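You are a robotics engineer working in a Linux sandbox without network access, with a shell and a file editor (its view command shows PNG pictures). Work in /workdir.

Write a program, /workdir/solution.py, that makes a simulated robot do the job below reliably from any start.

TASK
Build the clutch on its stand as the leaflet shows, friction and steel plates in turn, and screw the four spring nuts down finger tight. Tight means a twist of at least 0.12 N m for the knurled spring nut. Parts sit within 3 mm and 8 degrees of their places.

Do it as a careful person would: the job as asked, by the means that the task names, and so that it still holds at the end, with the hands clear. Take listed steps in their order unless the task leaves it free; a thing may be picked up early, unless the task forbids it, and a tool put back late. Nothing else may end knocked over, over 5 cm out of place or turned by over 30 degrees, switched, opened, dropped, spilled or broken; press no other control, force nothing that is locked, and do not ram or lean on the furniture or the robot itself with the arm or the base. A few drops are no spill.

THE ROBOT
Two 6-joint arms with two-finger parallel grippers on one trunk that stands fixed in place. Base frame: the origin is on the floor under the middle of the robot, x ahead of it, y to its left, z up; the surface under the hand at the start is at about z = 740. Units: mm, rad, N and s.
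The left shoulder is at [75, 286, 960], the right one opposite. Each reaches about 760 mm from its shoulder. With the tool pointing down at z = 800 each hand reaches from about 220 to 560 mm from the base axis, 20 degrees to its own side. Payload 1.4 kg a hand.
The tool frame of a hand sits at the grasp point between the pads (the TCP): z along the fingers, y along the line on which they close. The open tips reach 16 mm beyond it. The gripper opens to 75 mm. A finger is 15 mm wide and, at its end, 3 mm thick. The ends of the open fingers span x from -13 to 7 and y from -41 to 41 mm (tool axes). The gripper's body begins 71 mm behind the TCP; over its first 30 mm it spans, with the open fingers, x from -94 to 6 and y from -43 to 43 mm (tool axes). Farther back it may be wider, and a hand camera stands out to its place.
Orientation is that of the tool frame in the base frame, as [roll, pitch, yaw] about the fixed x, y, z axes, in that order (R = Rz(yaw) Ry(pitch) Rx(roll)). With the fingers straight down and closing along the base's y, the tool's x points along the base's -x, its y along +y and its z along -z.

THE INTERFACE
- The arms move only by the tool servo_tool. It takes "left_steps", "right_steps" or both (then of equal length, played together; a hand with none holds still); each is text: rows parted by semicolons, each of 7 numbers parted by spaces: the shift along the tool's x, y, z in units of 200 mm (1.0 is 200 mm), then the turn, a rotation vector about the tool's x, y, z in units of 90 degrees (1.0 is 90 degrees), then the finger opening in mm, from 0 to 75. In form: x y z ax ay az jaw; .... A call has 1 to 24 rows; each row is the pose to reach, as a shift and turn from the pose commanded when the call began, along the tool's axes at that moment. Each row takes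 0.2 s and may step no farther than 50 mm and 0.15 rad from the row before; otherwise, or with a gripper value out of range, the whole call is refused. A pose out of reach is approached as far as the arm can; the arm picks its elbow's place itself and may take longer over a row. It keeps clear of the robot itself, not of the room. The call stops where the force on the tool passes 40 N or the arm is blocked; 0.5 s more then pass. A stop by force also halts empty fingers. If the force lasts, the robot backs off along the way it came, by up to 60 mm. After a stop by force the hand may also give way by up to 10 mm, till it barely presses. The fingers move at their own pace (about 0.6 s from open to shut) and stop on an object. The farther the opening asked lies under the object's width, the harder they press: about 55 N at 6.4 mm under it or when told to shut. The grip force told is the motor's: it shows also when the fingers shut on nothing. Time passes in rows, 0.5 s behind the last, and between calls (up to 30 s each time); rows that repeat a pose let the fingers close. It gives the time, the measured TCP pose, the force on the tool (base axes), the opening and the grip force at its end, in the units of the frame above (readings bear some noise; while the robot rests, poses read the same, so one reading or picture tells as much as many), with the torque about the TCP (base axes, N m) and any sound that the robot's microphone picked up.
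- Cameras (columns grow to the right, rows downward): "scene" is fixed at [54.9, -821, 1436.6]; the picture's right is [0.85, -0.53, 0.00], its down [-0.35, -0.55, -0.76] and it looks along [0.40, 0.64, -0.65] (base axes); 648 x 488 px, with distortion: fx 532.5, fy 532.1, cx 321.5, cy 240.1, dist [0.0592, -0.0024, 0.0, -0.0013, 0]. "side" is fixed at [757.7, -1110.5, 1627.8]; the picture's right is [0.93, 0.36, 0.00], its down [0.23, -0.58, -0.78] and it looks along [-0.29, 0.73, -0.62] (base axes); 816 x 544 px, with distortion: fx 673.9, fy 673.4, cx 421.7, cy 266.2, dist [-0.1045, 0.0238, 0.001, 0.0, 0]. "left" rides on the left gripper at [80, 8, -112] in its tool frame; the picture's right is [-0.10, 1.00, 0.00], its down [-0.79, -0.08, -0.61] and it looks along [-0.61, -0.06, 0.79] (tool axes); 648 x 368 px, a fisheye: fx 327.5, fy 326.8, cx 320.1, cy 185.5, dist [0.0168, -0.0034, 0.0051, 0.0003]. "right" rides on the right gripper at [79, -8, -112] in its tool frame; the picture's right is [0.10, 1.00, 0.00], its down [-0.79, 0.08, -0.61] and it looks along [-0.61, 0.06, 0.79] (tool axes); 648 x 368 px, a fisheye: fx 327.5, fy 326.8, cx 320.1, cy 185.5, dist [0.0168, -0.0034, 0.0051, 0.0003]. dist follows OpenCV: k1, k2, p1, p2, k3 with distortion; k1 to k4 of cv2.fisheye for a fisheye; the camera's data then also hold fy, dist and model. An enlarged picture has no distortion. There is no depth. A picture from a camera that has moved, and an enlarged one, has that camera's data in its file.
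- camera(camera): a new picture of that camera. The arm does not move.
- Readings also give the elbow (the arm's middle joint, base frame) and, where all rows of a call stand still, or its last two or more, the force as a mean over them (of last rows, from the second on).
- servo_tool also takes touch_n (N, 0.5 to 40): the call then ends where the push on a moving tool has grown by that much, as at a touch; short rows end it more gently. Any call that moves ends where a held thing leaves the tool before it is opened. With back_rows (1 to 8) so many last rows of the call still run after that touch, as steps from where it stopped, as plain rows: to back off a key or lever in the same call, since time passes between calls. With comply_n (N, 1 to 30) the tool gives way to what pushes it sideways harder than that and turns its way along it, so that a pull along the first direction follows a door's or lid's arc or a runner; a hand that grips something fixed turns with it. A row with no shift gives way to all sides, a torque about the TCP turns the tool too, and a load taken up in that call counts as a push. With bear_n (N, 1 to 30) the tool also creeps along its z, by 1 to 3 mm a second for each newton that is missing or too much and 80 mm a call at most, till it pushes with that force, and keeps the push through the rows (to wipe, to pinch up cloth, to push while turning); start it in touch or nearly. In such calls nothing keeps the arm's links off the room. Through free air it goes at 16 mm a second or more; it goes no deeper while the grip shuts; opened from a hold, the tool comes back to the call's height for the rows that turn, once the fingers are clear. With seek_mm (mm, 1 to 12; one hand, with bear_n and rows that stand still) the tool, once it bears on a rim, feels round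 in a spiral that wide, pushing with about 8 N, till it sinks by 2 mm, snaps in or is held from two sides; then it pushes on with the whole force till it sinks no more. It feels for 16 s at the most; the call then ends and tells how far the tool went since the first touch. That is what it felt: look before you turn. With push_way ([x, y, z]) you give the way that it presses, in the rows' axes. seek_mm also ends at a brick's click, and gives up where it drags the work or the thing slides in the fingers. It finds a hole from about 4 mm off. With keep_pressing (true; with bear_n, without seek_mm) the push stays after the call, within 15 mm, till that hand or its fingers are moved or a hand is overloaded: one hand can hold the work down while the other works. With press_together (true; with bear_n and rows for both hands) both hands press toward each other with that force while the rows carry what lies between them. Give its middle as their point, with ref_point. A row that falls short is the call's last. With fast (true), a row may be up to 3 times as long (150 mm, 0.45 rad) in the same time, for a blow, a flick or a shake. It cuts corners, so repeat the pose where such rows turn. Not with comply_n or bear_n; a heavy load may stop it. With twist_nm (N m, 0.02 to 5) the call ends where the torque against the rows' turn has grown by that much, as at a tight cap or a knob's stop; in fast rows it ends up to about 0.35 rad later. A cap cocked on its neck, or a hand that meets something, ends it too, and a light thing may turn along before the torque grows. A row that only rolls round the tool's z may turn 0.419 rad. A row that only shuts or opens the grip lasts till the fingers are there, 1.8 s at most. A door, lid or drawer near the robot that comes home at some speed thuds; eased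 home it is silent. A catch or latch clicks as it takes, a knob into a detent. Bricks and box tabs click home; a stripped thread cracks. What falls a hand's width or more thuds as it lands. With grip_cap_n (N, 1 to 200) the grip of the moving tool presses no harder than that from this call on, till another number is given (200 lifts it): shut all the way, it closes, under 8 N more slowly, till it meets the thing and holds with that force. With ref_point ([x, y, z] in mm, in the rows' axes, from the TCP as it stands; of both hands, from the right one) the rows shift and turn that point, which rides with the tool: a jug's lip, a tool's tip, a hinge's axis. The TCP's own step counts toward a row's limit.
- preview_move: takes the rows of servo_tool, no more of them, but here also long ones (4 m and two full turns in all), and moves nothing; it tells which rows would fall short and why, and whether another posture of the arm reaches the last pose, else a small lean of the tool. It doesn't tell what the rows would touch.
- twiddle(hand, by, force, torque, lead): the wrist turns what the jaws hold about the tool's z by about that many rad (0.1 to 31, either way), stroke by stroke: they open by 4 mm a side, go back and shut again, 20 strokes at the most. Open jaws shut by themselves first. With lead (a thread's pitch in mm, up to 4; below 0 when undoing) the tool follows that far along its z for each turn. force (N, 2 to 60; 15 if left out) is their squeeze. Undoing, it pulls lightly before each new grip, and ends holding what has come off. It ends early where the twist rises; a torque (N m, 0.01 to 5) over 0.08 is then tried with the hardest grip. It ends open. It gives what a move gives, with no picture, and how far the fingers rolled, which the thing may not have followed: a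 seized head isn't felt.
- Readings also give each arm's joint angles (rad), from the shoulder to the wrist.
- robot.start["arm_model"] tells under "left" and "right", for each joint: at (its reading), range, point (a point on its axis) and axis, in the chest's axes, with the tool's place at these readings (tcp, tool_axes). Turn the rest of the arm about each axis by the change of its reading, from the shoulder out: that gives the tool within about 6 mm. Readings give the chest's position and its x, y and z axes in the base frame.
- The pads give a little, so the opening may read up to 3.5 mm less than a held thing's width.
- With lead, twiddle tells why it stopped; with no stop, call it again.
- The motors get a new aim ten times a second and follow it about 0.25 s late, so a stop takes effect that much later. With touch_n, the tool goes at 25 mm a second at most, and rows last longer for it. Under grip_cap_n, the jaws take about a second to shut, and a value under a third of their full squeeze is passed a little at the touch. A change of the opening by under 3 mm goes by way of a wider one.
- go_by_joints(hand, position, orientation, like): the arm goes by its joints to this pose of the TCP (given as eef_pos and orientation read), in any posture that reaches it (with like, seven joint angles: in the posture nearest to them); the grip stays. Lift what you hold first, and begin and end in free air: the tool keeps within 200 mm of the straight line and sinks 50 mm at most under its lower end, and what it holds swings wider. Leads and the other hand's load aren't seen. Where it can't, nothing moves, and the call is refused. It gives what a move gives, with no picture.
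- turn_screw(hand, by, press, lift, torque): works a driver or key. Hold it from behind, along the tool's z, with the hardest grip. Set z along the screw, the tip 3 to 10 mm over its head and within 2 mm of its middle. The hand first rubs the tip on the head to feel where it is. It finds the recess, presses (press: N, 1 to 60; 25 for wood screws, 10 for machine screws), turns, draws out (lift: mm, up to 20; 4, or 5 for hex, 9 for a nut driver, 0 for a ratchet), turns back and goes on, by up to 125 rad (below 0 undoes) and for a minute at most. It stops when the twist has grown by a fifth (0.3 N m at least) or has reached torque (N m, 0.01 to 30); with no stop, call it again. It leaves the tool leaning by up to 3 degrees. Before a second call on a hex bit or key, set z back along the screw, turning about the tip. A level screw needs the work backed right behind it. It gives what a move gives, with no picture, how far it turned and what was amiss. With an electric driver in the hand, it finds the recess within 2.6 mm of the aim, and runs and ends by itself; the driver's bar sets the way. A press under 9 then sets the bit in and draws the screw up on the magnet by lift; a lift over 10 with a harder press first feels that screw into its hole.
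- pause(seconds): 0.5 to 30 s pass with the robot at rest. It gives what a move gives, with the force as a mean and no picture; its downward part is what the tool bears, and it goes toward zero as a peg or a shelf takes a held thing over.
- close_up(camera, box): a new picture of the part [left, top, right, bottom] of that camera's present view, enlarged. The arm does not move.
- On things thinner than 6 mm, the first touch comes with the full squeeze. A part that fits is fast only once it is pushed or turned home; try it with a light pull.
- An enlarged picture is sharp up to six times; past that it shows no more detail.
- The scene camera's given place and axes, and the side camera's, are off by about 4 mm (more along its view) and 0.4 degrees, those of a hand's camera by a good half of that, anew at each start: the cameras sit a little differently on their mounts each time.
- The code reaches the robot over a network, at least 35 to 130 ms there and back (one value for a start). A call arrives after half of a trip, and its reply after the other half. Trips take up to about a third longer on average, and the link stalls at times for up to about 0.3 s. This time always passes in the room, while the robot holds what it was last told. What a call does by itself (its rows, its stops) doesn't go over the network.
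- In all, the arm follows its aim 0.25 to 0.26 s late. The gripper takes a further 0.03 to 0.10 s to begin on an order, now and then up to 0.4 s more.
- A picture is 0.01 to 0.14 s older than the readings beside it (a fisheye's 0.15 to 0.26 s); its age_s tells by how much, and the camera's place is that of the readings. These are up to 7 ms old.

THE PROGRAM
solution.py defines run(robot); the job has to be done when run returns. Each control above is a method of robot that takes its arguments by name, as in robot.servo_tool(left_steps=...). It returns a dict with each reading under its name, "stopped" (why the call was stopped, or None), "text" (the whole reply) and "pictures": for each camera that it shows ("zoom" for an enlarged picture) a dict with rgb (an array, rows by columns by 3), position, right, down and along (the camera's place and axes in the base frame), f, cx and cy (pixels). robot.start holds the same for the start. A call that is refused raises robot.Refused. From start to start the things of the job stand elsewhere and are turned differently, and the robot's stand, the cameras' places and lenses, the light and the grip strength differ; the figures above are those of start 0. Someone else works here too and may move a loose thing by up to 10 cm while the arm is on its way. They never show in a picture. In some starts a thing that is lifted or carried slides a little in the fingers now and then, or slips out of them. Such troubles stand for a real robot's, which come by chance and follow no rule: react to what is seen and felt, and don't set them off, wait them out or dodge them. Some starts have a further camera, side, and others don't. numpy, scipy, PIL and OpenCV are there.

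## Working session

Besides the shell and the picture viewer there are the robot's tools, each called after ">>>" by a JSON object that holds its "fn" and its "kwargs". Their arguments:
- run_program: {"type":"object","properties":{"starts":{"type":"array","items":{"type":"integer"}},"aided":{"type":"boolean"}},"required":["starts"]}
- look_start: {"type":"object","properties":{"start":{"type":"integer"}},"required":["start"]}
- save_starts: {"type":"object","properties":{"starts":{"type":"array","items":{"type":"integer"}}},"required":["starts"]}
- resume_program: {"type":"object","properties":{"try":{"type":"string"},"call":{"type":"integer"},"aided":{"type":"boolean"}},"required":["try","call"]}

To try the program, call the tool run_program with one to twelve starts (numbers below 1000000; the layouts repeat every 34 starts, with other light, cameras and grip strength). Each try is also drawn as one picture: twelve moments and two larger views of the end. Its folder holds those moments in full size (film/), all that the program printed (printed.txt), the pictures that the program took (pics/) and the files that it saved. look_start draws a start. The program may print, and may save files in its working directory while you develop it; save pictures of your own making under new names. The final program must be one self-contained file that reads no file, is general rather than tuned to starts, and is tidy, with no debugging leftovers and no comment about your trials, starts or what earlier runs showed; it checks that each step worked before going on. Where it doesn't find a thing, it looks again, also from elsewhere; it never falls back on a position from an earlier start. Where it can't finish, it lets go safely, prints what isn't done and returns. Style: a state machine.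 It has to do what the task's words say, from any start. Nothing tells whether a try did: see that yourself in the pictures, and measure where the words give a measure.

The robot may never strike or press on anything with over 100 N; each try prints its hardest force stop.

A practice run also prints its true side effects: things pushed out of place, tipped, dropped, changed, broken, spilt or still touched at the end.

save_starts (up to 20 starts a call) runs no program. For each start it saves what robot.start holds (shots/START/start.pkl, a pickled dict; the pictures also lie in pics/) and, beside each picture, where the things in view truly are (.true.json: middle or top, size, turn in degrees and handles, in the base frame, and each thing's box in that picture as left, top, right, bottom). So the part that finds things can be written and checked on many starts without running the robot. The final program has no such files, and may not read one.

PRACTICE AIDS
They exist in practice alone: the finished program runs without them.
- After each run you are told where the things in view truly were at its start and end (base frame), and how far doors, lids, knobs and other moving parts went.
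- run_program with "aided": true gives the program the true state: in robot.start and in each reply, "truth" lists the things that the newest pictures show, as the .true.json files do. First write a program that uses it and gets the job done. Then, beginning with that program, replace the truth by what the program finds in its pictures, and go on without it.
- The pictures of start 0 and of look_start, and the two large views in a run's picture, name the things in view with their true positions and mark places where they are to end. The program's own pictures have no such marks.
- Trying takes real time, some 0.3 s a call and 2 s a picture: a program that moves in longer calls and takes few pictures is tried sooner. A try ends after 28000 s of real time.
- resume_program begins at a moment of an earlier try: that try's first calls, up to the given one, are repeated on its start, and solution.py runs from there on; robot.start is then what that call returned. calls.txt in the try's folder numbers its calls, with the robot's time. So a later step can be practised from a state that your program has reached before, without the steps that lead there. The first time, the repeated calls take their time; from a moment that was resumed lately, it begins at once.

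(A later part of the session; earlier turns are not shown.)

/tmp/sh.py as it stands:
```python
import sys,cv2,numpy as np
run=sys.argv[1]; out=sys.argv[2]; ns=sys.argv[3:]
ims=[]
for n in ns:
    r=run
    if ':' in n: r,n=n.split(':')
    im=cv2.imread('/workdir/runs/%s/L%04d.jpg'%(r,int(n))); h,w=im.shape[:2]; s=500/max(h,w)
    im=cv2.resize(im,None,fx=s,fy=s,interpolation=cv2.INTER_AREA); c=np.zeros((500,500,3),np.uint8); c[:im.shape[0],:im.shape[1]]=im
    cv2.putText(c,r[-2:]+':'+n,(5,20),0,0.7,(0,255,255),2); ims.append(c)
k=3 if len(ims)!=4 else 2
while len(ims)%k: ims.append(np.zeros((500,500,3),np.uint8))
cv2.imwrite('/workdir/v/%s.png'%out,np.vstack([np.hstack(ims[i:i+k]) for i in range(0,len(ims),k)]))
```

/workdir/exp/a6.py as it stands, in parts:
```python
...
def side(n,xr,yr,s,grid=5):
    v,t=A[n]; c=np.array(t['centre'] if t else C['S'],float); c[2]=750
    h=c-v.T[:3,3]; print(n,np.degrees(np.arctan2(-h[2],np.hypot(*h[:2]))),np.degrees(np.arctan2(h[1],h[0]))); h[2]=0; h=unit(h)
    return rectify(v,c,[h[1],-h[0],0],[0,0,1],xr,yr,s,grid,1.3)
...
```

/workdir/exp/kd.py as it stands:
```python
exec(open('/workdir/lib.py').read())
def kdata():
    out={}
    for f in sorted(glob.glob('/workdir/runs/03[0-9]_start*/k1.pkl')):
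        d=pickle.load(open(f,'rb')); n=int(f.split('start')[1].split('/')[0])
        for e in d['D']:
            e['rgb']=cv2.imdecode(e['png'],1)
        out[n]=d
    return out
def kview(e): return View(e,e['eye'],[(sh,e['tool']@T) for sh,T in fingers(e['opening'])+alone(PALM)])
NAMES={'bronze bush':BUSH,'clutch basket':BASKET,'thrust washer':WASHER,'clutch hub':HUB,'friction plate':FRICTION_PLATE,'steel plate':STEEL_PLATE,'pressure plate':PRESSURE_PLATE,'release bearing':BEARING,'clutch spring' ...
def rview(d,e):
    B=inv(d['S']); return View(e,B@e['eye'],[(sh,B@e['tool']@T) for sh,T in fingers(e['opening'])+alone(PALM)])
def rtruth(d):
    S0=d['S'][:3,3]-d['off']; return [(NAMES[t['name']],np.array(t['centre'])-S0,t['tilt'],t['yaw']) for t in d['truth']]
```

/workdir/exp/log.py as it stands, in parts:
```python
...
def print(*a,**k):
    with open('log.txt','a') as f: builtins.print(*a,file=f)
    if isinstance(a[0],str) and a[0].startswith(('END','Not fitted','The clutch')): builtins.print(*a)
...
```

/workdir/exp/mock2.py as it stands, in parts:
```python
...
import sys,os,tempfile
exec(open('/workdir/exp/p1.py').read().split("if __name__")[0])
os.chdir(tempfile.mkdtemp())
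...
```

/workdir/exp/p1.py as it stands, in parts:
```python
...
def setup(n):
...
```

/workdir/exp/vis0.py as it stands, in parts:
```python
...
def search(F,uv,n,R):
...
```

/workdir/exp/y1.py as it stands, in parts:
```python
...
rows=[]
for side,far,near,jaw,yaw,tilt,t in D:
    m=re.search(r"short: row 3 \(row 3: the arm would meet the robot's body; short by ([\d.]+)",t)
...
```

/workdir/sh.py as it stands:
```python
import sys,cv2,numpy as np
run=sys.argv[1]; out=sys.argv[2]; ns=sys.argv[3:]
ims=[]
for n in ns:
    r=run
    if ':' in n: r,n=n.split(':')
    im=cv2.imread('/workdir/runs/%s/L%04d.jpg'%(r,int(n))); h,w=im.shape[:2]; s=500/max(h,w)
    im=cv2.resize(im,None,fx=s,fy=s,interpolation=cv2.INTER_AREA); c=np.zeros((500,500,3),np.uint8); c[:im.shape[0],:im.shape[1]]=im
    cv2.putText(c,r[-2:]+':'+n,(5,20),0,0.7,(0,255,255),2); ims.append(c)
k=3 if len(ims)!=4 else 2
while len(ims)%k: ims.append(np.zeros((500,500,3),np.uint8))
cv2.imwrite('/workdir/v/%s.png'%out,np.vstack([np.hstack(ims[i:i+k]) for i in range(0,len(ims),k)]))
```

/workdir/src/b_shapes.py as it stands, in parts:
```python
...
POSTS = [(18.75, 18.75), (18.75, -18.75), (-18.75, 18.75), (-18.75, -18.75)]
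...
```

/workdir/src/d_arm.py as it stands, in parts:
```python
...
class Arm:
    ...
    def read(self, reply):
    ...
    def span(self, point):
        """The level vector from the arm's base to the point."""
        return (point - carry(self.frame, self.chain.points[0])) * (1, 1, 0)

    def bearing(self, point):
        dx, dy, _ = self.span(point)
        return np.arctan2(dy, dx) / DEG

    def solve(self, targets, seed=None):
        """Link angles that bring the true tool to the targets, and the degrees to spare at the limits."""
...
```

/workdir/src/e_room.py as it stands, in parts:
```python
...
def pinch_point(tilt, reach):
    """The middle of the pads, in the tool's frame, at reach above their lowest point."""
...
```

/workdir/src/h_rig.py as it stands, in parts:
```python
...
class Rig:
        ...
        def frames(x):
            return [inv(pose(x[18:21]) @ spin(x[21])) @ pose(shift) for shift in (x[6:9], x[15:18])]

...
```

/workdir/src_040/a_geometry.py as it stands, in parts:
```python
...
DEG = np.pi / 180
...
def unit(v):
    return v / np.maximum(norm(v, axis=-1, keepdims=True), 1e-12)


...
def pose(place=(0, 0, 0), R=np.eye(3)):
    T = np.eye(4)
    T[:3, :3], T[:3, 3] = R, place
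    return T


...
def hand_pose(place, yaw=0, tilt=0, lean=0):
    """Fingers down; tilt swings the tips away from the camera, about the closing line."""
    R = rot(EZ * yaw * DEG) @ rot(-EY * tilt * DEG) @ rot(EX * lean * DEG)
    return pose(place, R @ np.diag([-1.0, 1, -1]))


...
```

```bash
cd /workdir && sed -i "s/^for side,far,near,jaw,yaw,tilt,t in D:/for side,far,near,jaw,yaw,tilt,t in D[:520]:/" exp/y1.py && python3 exp/y1.py | cut -c1-200 | head -42; ./lg 040_start63 560 760 130 | grep -v "see_site\|mate\|line_up" | head -50
```

```text
404 [-7.77 -1.32 -0.13  1.89  3.94 10.19 13.76 20.53]
shelf [ -90. -100.] 13 [-4.97 -0.91  4.95]
shelf [-90. -60.] 63 [-5.81  3.37  9.63]
shelf [-90. -40.] 8 [-1.03  3.42  9.71]
shelf [-80. -30.] 4 [ 0.58  6.83 13.52]
shelf [-70. -20.] 4 [ 4.89  8.17 12.86]
shelf [-50. -20.] 4 [ 0.58  4.44 10.99]
shelf [ -40. -100.] 1 [4.59 4.59 4.59]
shelf [-40. -60.] 13 [ 2.03 11.15 17.87]
shelf [-40. -10.] 4 [-1.84  7.62 15.93]
shelf [-30.  -0.] 1 [-4.04 -4.04 -4.04]
shelf [  0. -40.] 1 [9.24 9.24 9.24]
shelf [  0. -30.] 1 [3.27 3.27 3.27]
shelf [  10. -100.] 21 [-2.4   0.21 10.58]
shelf [ 10. -60.] 102 [-2.19  2.04 13.64]
shelf [ 10. -50.] 5 [0.7  2.33 9.46]
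shelf [ 10. -40.] 17 [-0.7  12.02 20.48]
shelf [ 10. -30.] 23 [-0.36  2.17 12.51]
shelf [10. 20.] 28 [-4.42  1.56 20.53]
shelf [  90. -100.] 17 [-5.   -0.14  6.29]
shelf [ 100. -120.] 62 [-5.18 -0.64  6.44]
shoulder [ -20. -240.] 2 [-1.86 -0.61  0.65]
shoulder [  10. -100.] 1 [8.26 8.26 8.26]
shoulder [ 100. -120.] 9 [-7.77 -1.34 13.77]
21 shelf [ 6. 17. 16.] [ 185. -232.  818.] right [ 205. -232.  830.] 28 55 -25
20 shelf [  6.  32. -37.] [ 183. -372.  867.] right [ 215. -377.  830.] 28 71 0
20 shelf [  6.  32. -37.] [182. -83. 868.] right [ 209. -100.  830.] 28 61 -12
19 shelf [  6. -17.  16.] [ 183. -406.  788.] right [ 203. -405.  800.] 28 -51 -25
18 shelf [-44.  60. -55.] [174.  87. 875.] right [213.  16. 830.] 28 71 -12
17 shelf [  6.  38. -37.] [179. -35. 867.] right [217. -38. 830.] 40 76 0
16 shelf [-36.  20.  -5.] [180. 171. 859.] right [209. 165. 830.] 28 126 45
16 shelf [  6. -38. -37.] [ 178. -230.  868.] right [ 210. -210.  830.] 40 -61 -12
15 shelf [  6.  38. -37.] [ 177. -191.  868.] right [ 208. -212.  830.] 40 59 -12
15 shelf [  6.  32. -37.] [ 177. -107.  867.] right [ 201. -129.  830.] 28 37 0
14 shelf [  6.  32. -37.] [176. 128. 867.] right [202. 108. 830.] 28 41 0
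14 shelf [-44. -60. -55.] [ 165. -448.  861.] right [ 216. -378.  830.] 28 -82 -25
14 shoulder [ 102.  -20. -122.] [ 134. -333.  952.] right [ 210. -404.  830.] 40 -54 0
14 shelf [  8. -60. -55.] [ 164. -368.  874.] right [ 215. -416.  830.] 40 -103 30
14 shelf [  8. -60. -55.] [ 156. -270.  874.] right [ 221. -294.  830.] 40 -80 30
14 shelf [  8.  60. -55.] [156.  77. 874.] right [224.  90. 830.] 28 71 30
14 shelf [-80. -36. -33.] [ 177. -353.  863.] right [ 221. -276.  830.] 40 -96 0
13 shelf [-44.  60. -55.] [ 177. -418.  840.] right [ 211. -475.  775.] 75 56 15
 L566 enter<fit m=0.36 n=1945 [-0.3 -0.1 -0.1 0.1 -0. 0. ] held [19. -18.8 49.2] TRUE [11. -13. 50.] y-123 t0
 let go at [19. -18.8 49.2] tilt 0 [-0.5 0.1 -1. ]
[568] t937 w1405 #12 CHECK
 L570 placed m=0.47 n=116 [0.4 -0.1 -1.5 0.2 1.4 -0. ] TRUE [11. -13. 42.] y-123 t0
[570] t938 w1411 #13 LOOK right spring[-249. -199. -17.] t0 y0 m0.78 r27 yaw 45 tilt 30 w15 TRUE [-248. -197. -26.] y-169 t0
 L572 look<advance m=0.48 n=223 [-7.7 9.8 -5.6 0.1 -0.3 0. ]
 L572 found spring[-242. -204. -15.] t0 y127 m0.60; lifter_pin[-247. -169. -16.] t180 y-134 m0.48
[572] t945 w1423 #13 PICK right spring[-242. -204. -15.] t0 y127 m0.60 r25 yaw -30 tilt 30 w15 TRUE [-248. -197. -26.] y-169 t0
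 L575 seen spring[-241. -208. -12.] t1 y37 m0.63 [1.5 -3.9 3.2]
 L578 seen spring[-242. -204. -15.] t0 y37 m0.59 [0.5 0.1 0.4]
Pick: out of reach
[580] t966 w1448 #13 RECOVER
Recover: out of reach
[581] t967 w1451 #13 RECOVER
Recover: out of reach
[582] t968 w1455 #13 RECOVER
Recover: out of reach
[583] t968 w1458 #13 RECOVER
Recover: out of reach
[584] t969 w1462 #13 RECOVER
Recover: out of reach
[585] t970 w1466 #13 RECOVER
Recover: out of reach
[586] t971 w1469 #13 RECOVER
Recover: out of reach
[587] t971 w1472 #13 RECOVER
Recover: out of reach
[588] t972 w1476 #13 RECOVER
Recover: out of reach
[589] t973 w1479 #13 RECOVER
Recover: out of reach
[590] t974 w1482 #13 RECOVER
Recover: out of reach
[591] t974 w1484 #13 RECOVER
Recover: out of reach
[592] t975 w1488 #13 RECOVER
Recover: out of reach
[593] t976 w1491 #13 RECOVER
Recover: out of reach
[594] t977 w1494 #13 FINISH
Finish: out of reach
Not fitted: spring, spring, spring nut, spring nut, spring nut, spring nut, lifter pin.
END built 13 calls 596 t 980 wall 1503 cpu 150
```

```bash
cd /workdir && grep -rh -i "short\|out of reach" runs/041_start67/*.txt | cut -c1-420 | head -5; ./lg 040_start35 860 1110 140 | grep -v "see_site\|mate\|line_up\|stroke jaw\|sink\|seen\|found\|look<" | head -70
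```

```text
trouble out of reach
['t: 117.6', "right hand out of reach, approached as far as the arm can: row 3 (row 3: the arm would meet the robot's body; short by 4.0 mm and 0.017 rad)", "right joints allow a turn about the tool's z of: [0.0, 0.0]"]
trouble out of reach
['t: 118.4', "right hand out of reach, approached as far as the arm can: row 1 (row 1: the arm would meet the robot's body; short by 7.0 mm and 0.035 rad)", "right joints allow a turn about the tool's z of: [0.0, 0.0]"]
right hand would fall short: row 2, 4, 5 (row 2: the arm would meet the robot's body; short by 11.0 mm and 0.0 rad; no clear posture reaches the last pose from here)
 L860 placed m=0.45 n=201 [0.5 0.2 0.1 0.6 -0.6 0. ]
[860] t1585 w2780 #17 LOOK right spring_nut[-254. 228. -20.] t180 y69 m0.68 r12 yaw 60 tilt 45 w16 stage
[862] t1591 w2787 #17 PICK right spring_nut[-253. 233. -20.] t0 y175 m0.60 r27 yaw 60 tilt 30 w16
[866] t1601 w2796 #17 LOOK right spring_nut[-3. -214. -10.] t180 y76 m0.67 r12 yaw 0 tilt 45 w16 stage
[868] t1607 w2803 #17 PICK right spring_nut[-19. -216. -10.] t0 y-3 m0.52 r27 yaw 0 tilt 30 w16
 L881 hold [1.3 0.4 -0.5 -0.1 -0.9 0. ] tilt 1.1 open 14.7 sq 51
[881] t1631 w2820 #17 FIT
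 L884 hold [0.5 0.3 -0.4 -0. -0. 0. ] tilt 0.2 open 14.7 sq 50
 lined up [16.7 -20.7 71.8] [1.8 1.3 -3.3 0.3 -0.4 0.2]
 L897 enter<fit m=0.32 n=2480 [-0.9 -0.1 -0.7 0.1 0. 0. ] held [13.1 -21.1 71.6]
Fit: a pose is out of reach
[905] t1666 w2880 #17 RECOVER
[907] t1669 w2884 #17 STAGE
 let go at [44.8 -135.5 -19.1] tilt 1 [-1.8 0.1 -0.3]
[917] t1689 w2906 #17 LOOK right spring_nut[45. -136. -10.] t0 y7 m0.52 r27 yaw 15 tilt 30 w16
[919] t1692 w2912 #17 PICK right spring_nut[43. -134. -10.] t0 y-7 m0.67 r27 yaw 15 tilt 30 w16
 L932 hold [0.3 0.7 -2.8 0.4 -1.3 -0. ] tilt 0.9 open 14.8 sq 51
[932] t1715 w2936 #17 FIT
 L935 hold [0. 0.2 -0.2 0.1 0.5 0. ] tilt 1.2 open 14.8 sq 51
 lined up [16.8 -20.6 71.8] [0.5 0.2 5.5 0.3 -0.5 -0. ]
 lower left [2.1 0.7 3.6] [4.3 2.6 2.2]
 L950 enter<fit m=0.32 n=2374 [0.6 0.4 0.8 0. 0. 0. ] held [18.4 -20.2 69.9]
Fit: a pose is out of reach
[960] t1754 w2994 #17 RECOVER
[962] t1758 w3001 #17 STAGE
 let go at [42.9 -136. -19.6] tilt 0 [-1.7 0. 0.1]
[973] t1780 w3023 #17 LOOK right spring_nut[43. -136. -10.] t0 y-12 m0.67 r27 yaw -15 tilt 30 w16
[975] t1784 w3029 #17 PICK right spring_nut[40. -137. -10.] t0 y-5 m0.66 r27 yaw -15 tilt 30 w16
 L987 hold [2.6 0.3 0.5 0.2 -1.2 -0. ] tilt 1.3 open 14.5 sq 47
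[987] t1805 w3046 #17 FIT
 L990 hold [0.5 0.4 -0.3 0. -0.1 0. ] tilt 0.8 open 14.5 sq 46
 lined up [17.4 -20. 71.8] [0.2 -0.1 -0.9 0.3 0. 0. ]
 lower left [2.7 0.4 3.3] [2.9 0.8 0.7]
 L1003 enter<fit m=0.32 n=2438 [0.9 0.4 -0.3 0. 0. -0. ] held [19.3 -19.9 70.6]
 [1011] stopped: stopped in row 4 (right hand): the arm was blocked; the commanded pose is now the measured one
Fit: stopped in row 4 (right hand): the arm was blocked; the commanded pose is now the measured one
[1011] t1841 w3099 #17 RECOVER
[1013] t1845 w3103 #17 STAGE
 [1015] stopped: stopped in row 1 (right hand): the held thing left the tool; the commanded pose is now the measured one
Stage: stopped in row 1 (right hand): the held thing left the tool; the commanded pose is now the measured one
[1015] t1848 w3106 #17 RECOVER
 let go at [-32.4 -129.4 25.3] tilt 4 [1.7 0.1 0.9]
[1018] t1853 w3108 #17 SURVEY
[1020] t1855 w3113 #17 LOOK right spring_nut[-3. -124. -10.] t180 y115 m0.64 r12 yaw 15 tilt 45 w16 stage
[1022] t1860 w3120 #17 PICK right spring_nut[-2. -123. -11.] t0 y12 m0.62 r27 yaw 15 tilt 30 w16
 [1033] stopped: stopped in row 8 (right hand): the held thing left the tool; the commanded pose is now the measured one
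Pick: stopped in row 8 (right hand): the held thing left the tool; the commanded pose is now the measured one
[1033] t1881 w3136 #17 RECOVER
 let go at [1.7 -121.2 29.3] tilt 0 [-0.1 0.1 -0.3]
[1036] t1886 w3139 #17 SURVEY
[1038] t1888 w3144 #17 LOOK right spring_nut[-253. 237. -22.] t178 y59 m0.60 r11 yaw 30 tilt 45 w16 stage
[1040] t1894 w3152 #17 PICK right spring_nut[-253. 233. -21.] t180 y32 m0.61 r12 yaw 90 tilt 45 w16 stage
 L1052 hold [0.2 0.3 -0.6 1.3 -0.2 0. ] tilt 178.9 open 14.8 sq 49
[1052] t1916 w3169 #17 STAGE
 let go at [-175.7 44. -5.2] tilt 111 [-3.5 -1.8 -0.4]
[1061] t1940 w3206 #17 LOOK right spring_nut[-181. 46. -7.] t111 y154 m0.61 r16 yaw -26 tilt 15 w16 stage
[1063] t1943 w3214 #17 PICK right spring_nut[-177. 40. -9.] t90 y153 m0.52 r18 yaw -27 tilt 45 w16 stage
 L1076 hold [-0.8 -1.8 -0.5 0.3 0.7 -0.2] tilt 89.9 open 14.7 sq 44
[1076] t1970 w3234 #17 STAGE
 let go at [-180. -13.1 -13.2] tilt 15 [0.2 0.8 1.3]
[1085] t1991 w3260 #17 LOOK right spring_nut[-180. -15. -10.] t0 y-87 m0.52 r27 yaw 30 tilt 30 w16
[1087] t1997 w3268 #17 PICK right spring_nut[-177. -17. -10.] t0 y178 m0.56 r27 yaw 30 tilt 30 w16
 L1099 hold [0.4 0.8 -0.6 0.7 -0.9 -0. ] tilt 1.0 open 14.5 sq 50
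[1099] t2020 w3288 #17 FIT
 L1102 hold [0.4 0.3 -0.3 0.1 -0. 0. ] tilt 0.4 open 14.5 sq 50
```

```bash
cd /workdir && cat exp/p1.py | head -50; cat exp/J.py
```

```text
exec(open('/workdir/exp/kd.py').read())
class Rob:
    def __init__(s,st): s.start=st
def setup(n):
    st=pickle.load(open(f'/workdir/shots/{n}/start.pkl','rb')); T={}
    for f in glob.glob(f'/workdir/shots/{n}/pics/*.true.json'):
        j=json.load(open(f)); j=j if isinstance(j,list) else j['things']
        for t in j: T[(t['name'],tuple(t['centre']))]=t
    T=list(T.values()); w=[t for t in T if t['name']=='thrust washer'][0]['centre']; S=np.array([w[0]+187,w[1]-112,766.])
    arms=[Arm(Rob(st),s) for s in ('right','left')]
    for a in arms: a.frame=a.calibrated=pose(-S)
    room=Room(); room.trunk=pose(-S); room.leaflet=pose([max([150]+[t['centre'][0]-S[0]+40 for t in T]),0,-26]),230
    for t in T:
        k=NAMES[t['name']]
        if 15<t['tilt']%90<60 and t['tilt']<70 or 110<t['tilt']<170:
            c=np.array(t['centre'])-S; t['tilt']=min(t['tilt'],180-t['tilt']); t['yaw']=180 if c[0]<-215 else 0 if c[0]>85 else 90*np.sign(c[1])
        room.loose.append(Part(k,pose(np.array(t['centre'])-S)@spin(t['yaw'])@pose(R=rot(EY*t['tilt']*DEG))@pose(-EZ*k.height/2),.6))
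    return S,arms,room
if __name__=='__main__':
  for n in map(int,sys.argv[1:]):
    S,arms,room=setup(n); builder=min(arms,key=lambda a:norm(a.span(np.zeros(3)))); out=[]; t0=time.time()
    for p in [p for p in room.loose if not p.kind.large and p.kind is not BUSH and norm(p.middle)<200 and hemmed_in(arms,room,p)]:
        b=max([make_plan(room,a,builder,STEPS[0],p,[]) for a in arms],key=lambda p:p.rating)
        if b.grasp is None: out.append('**early NOPLAN %s %s**'%(p.kind.name,p.middle.round())); continue
        T=b.spot@inv(b.grasp.local); m=Part(p.kind,T).middle; tool=p.T@b.grasp.local
        out.append('{%s %s %s t%.0f %.0f>%.0f @%.0f,%.0f res%.0f r%.0f}'%(p.kind.name,p.middle.round(),b.arm.side[0],tilt_of(p.T),hand_tilt(tool),hand_tilt(b.spot),m[0],m[1],tilt_of(T),b.rating))
        p.T=pose([*m[:2],-16]) if abs(tilt_of(T)-90)>50 else T
    for step in STEPS:
        if step.kind is NUT: room.loose.append(Part(NUT,pose([-90,100,-16])))
        for move in range(4):
            P=[make_plan(room,a,builder,step,p,[]) for p in room.loose if p.kind is step.kind for a in arms]
            if not P: out.append('(%s?)'%step.kind.name); break
            b=max(P,key=lambda p:p.rating)
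            if b.grasp is None: out.append('**%s NOPLAN %s t%.0f**'%(step.kind.name,b.part.middle.round(),tilt_of(b.part.T))); room.loose.remove(b.part); break
            room.loose.remove(b.part); tool=b.part.T@b.grasp.local
            if b.spot is None:
                out.append('%s%s%.0f/%.0f'%(step.kind.name.split()[-1][:2] if not step.kind.large else step.kind.name[:2],b.arm.side[0].upper(),hand_tilt(tool),b.rating)); break
            T=b.spot@inv(b.grasp.local); m=Part(step.kind,T).middle; lean=tilt_of(T) if step.kind is PIN else min(tilt_of(T),180-tilt_of(T))
            out.append('[%s %s t%.0f %.0f>%.0f @%.0f,%.0f res%.0f r%.0f]'%(step.kind.name,b.arm.side[0],tilt_of(b.part.T),hand_tilt(tool),hand_tilt(b.spot),m[0],m[1],lean,b.rating))
            if lean<40: T=pose([*m[:2],-16+6.5*(step.kind in PLATES)])@spin(yaw_of(T))
            else: T=pose([*m[:2],-16+step.kind.radius-(step.kind is PIN)])@spin(np.arctan2(T[1,2],T[0,2])/DEG)@pose(R=rot(EY*(76 if step.kind is PIN else 90)*DEG))@pose(-EZ*step.kind.height/2)
            room.loose.append(Part(step.kind,T))
        room.built.append(Part(step.kind,step.datum(room)@step.places(room)[0]))
    print(n,S[:2],builder.side,' '.join(out),'%.0fs'%(time.time()-t0),flush=True)
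"""dev: load a saved job state offline"""
exec(open('/workdir/lib.py').read())
exec(open('/workdir/exp/dev.py').read())
import __main__,sys,types
class NoRobot:
    class Refused(Exception): pass
def job(run,call,state='*'):
    f=sorted(glob.glob('/workdir/runs/%s/s%04d_%s.pkl'%(run,call,state)),key=os.path.getmtime)[0]
    return load(open(f,'rb').read(),NoRobot())
```

```bash
cd /workdir && cat > exp/y2.py <<'P'
exec(open('/workdir/exp/p1.py').read().split("if __name__")[0])
def bend(a,T):
    q,sp=a.solve([T]); e=a.chain.frames(q+a.offsets)[1][0,1:4]; b=np.arccos(unit(e[1]-e[0])@unit(e[2]-e[1]))/DEG
    return b if sp[0]>-80 else 0
rows=[]
for n in range(34):
    S,arms,room=setup(n); a=min(arms,key=lambda a:norm(a.span(np.zeros(3))))
    far=max(POSTS,key=lambda p:norm(a.span(np.r_[p,0]))); p=np.r_[far,78.]
    rows.append((norm(a.span(p)),n,S[:2],a.side[0],[round(bend(a,hand_pose(p,a.bearing(p),t)@pose(-pinch_point(t,4.5)))) for t in (0,15,30,38,45)]))
for r in sorted(rows,key=lambda r:-r[0]): print(r[1],round(r[0]),*r[2:])
P
python3 exp/y2.py | head -20; ./lg 040_start35 881 950 150 | grep  "line_up\|lined\|lower\|sink"
```

```text
1 616 [600. -60.] r [0, 0, 0, 37, 54]
16 595 [550. -10.] r [0, 0, 25, 49, 63]
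10 581 [ 600. -160.] r [0, 0, 37, 56, 69]
7 581 [ 600. -160.] r [0, 0, 37, 56, 69]
29 571 [550. -60.] r [0, 0, 43, 61, 72]
26 571 [550. -60.] r [0, 0, 43, 61, 73]
25 571 [550. -60.] r [0, 0, 43, 61, 72]
20 562 [ 600. -260.] r [0, 0, 48, 64, 76]
17 550 [ 550. -110.] r [0, 0, 54, 69, 80]
30 550 [ 550. -110.] r [0, 0, 54, 69, 80]
24 550 [ 550. -110.] r [0, 0, 54, 69, 80]
6 550 [ 550. -110.] r [0, 0, 54, 69, 80]
12 533 [ 550. -160.] r [0, 19, 61, 75, 85]
22 533 [ 550. -160.] r [0, 19, 61, 75, 85]
11 527 [500. -60.] r [0, 25, 64, 77, 87]
13 527 [500. -60.] r [0, 26, 64, 77, 87]
2 527 [500. -60.] r [0, 26, 64, 77, 87]
9 520 [ 550. -210.] r [0, 31, 66, 79, 89]
15 520 [ 550. -210.] r [0, 31, 67, 80, 89]
19 504 [ 500. -110.] r [0, 42, 72, 85, 94]
 L888 line_up<enter m=0.33 n=2393 [1.5 0.7 -0.3 0.1 0.1 -0. ] held [17.7 -20.6 80.3]
 L890 line_up<enter m=0.33 n=2189 [0.4 -0.6 -0.4 -0. 0. -0. ] held [19.7 -18.6 87.4]
 L892 line_up<enter m=0.30 n=2373 [-0. 0.2 -0.1 -0.1 -0.1 0. ] held [19.5 -18.9 66.2]
 L894 line_up<enter m=0.32 n=2411 [0.1 0.3 1.1 -0.1 0.1 0. ] held [18.5 -19.3 68.5]
 lined up [16.7 -20.7 71.8] [1.8 1.3 -3.3 0.3 -0.4 0.2]
 sink left -2.4 [0.8 0.8 -0.5]
 L901 line_up<enter m=0.32 n=2392 [3.5 -0.4 0.4 -0. 0.1 -0. ] held [16.9 -19.1 74.8]
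 L903 line_up<enter m=0.18 n=2438 [1.8 2.6 1.8 -0.1 0. 0. ] held [16.1 -23.2 73.8]
 L905 line_up<enter m=0.26 n=2436 [3.9 -0.5 1.4 -0.2 0.3 0. ] held [10. -22.6 68.3]
 sink left -1.4 [1.5 1.1 2. ]
 L939 line_up<enter m=0.32 n=2394 [1. 0.8 -0.4 -0. 0.1 0. ] held [16. -21.6 69.8]
 L941 line_up<enter m=0.32 n=2342 [-0.8 0.3 -1.9 -0. 0. 0. ] held [18.4 -21. 78.2]
 L943 line_up<enter m=0.32 n=2426 [0.9 -0.5 1.7 -0. 0.1 0. ] held [15.8 -21.6 73.5]
 L945 line_up<enter m=0.32 n=2377 [-0.5 0.6 -0.4 -0. -0.1 0. ] held [17.2 -20.3 77.3]
 lined up [16.8 -20.6 71.8] [0.5 0.2 5.5 0.3 -0.5 -0. ]
 sink left 0.1 [-3.2 -1.4 -0.3]
 lower left [2.1 0.7 3.6] [4.3 2.6 2.2]
```

```bash
cd /workdir && python3 - <<'P'
import re,glob
names=['bush','basket','washer','hub','fr','st','fr','st','fr','pp','bearing']+['spring']*4+['nut']*4+['pin','end']
for run in sorted(glob.glob('runs/03[69]*')+glob.glob('runs/040*')):
    L=open(run+'/log.txt').read().split('\n'); out=[]; picks=0; slid=0
    for i,l in enumerate(L):
        m=re.match(r'\[(\d+)\].*#(\d+) (\w+)',l)
        if m: n,k,st=m.groups(); picks+=st=='PICK'; i0=i
        slid+='SLID' in l
        if re.match('[A-Z]',l) and ('held thing' in l or 'slipped' in l or 'seen in the hand' in l):
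            g=[x for x in L[i:i+4] if 'let go' in x]
            out.append('%s %s %s+%d %s'%(n,names[int(k)],st,i-i0,re.search(r'\[.*?\]',g[0])[0] if g else '?'))
    print(run[5:].replace('_start',':'),'picks',picks,'slid',slid,'; '.join(out))
P
```

```text
036:0 picks 7 slid 1 
036:1 picks 9 slid 0 
036:13 picks 9 slid 0 
036:2 picks 7 slid 0 
036:20 picks 17 slid 3 604 st PICK+4 ?
036:29 picks 4 slid 2 
036:5 picks 6 slid 0 
036:7 picks 6 slid 0 
039:34 picks 30 slid 0 622 nut RECOVER+2 ?; 848 nut PICK+6 [-173.1  191.6   30.1]
039:35 picks 30 slid 1 
039:36 picks 1 slid 0 
039:38 picks 24 slid 0 
039:41 picks 30 slid 6 312 st PICK+5 [  13.6 -359.3   42.5]; 387 fr PICK+5 [-129.4  235.9   34.7]
039:42 picks 21 slid 0 
039:43 picks 26 slid 0 156 hub FIT+2 [-120.5 -182.2   82.2]; 845 nut STAGE+2 [-175.9 -287.8   -5.6]
039:49 picks 23 slid 0 
039:51 picks 24 slid 0 
039:54 picks 31 slid 3 
039:63 picks 34 slid 0 
039:67 picks 0 slid 0 
040:34 picks 26 slid 0 296 st PICK+5 [  14.2 -358.6   40.6]; 343 fr PICK+5 [ 13.2 360.6  39.7]; 443 bearing FIT+2 [-161.1   66.3  111.3]
040:35 picks 38 slid 0 521 spring PICK+6 [-223.3 -181.2   30.4]; 1013 nut STAGE+2 [ -32.4 -129.4   25.3]; 1022 nut PICK+5 [   1.7 -121.2   29.3]; 1412 nut FIT+2 [ 15.6  26.  105.4]; 1869 nut STAGE+2 [-73.1 103.3  14. ]
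040:36 picks 10 slid 0 315 st PICK+5 [  13.5 -359.7   40.2]; 345 st FIT+2 [ 31.3 -83.8 108.5]
040:39 picks 5 slid 0 
040:42 picks 27 slid 0 
040:44 picks 13 slid 0 
040:49 picks 23 slid 0 
040:55 picks 28 slid 0 
040:63 picks 18 slid 0 312 st PICK+5 [  15.5 -358.8   40.6]; 330 st PICK+5 [  12.  -362.    37.5]
040:67 picks 1 slid 0 
```

```bash
cd /workdir; ./lg 040_start36 345 420 150 | head -24; ls runs/040_start36/L03[4-6]*.jpg | tr '\n' ' '; python3 sh.py 040_start36 a 351 353 040_start49:905 040_start42:591 040_start55:847 040_start35:1418 2>&1 | tail -1; ls runs/040_start49/L09[0-3]*.jpg runs/040_start42/L0[56][019]*.jpg runs/040_start55/L08[4-9]*.jpg runs/040_start35/L14[1-3]*.jpg | sed 's/.*start//' | tr '\n' ' '
```

```text
 L345 hold [1.2 0.7 -0.2 0.1 0.1 0.2] tilt 0.2 open 12.1 sq 48 TRUE [6. -357. 35.] y-90 t0
[345] t582 w763 #7 FIT
 [346] stopped: stopped in row 12 (right hand): the held thing left the tool; the commanded pose is now the measured one
Fit: stopped in row 12 (right hand): the held thing left the tool; the commanded pose is now the measured one
[346] t585 w766 #7 RECOVER
 let go at [31.3 -83.8 108.5] tilt 1 [1.4 1.3 0.3]
[348] t588 w767 #7 SURVEY
Choose: no steel plate is seen within reach
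[389] t663 w873 #7 SURVEY
runs/040_start36/L0345.jpg runs/040_start36/L0350.jpg runs/040_start36/L0352.jpg runs/040_start36/L0354.jpg runs/040_start36/L0356.jpg runs/040_start36/L0358.jpg runs/040_start36/L0360.jpg runs/040_start36/L0362.jpg runs/040_start36/L0364.jpg runs/040_start36/L0366.jpg runs/040_start36/L0368.jpg AttributeError: 'NoneType' object has no attribute 'shape'
35/L1412.jpg 35/L1417.jpg 35/L1419.jpg 35/L1422.jpg 35/L1425.jpg 35/L1432.jpg 42/L0500.jpg 42/L0503.jpg 42/L0506.jpg 42/L0513.jpg 42/L0516.jpg 42/L0517.jpg 42/L0591.jpg 42/L0593.jpg 42/L0595.jpg 42/L0598.jpg 42/L0600.jpg 42/L0603.jpg 42/L0605.jpg 42/L0613.jpg 42/L0615.jpg 42/L0618.jpg 49/L0903.jpg 49/L0905.jpg 49/L0907.jpg 49/L0909.jpg 49/L0911.jpg 49/L0913.jpg 49/L0915.jpg 49/L0917.jpg 49/L0919.jpg 49/L0921.jpg 49/L0923.jpg 49/L0925.jpg 49/L0927.jpg 49/L0929.jpg 49/L0932.jpg 49/L0934.jpg 49/L0936.jpg 49/L0938.jpg 55/L0840.jpg 55/L0843.jpg 55/L0847.jpg 55/L0849.jpg 55/L0851.jpg 55/L0854.jpg 55/L0857.jpg 55/L0860.jpg 55/L0863.jpg 55/L0866.jpg 55/L0868.jpg 55/L0876.jpg 55/L0879.jpg 55/L0881.jpg 55/L0888.jpg 55/L0899.jpg 
```

```bash
cd /workdir && python3 sh.py 040_start36 a 350 352 040_start49:903 040_start42:591 040_start55:847 040_start35:1417
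```

```text
(no output)
```

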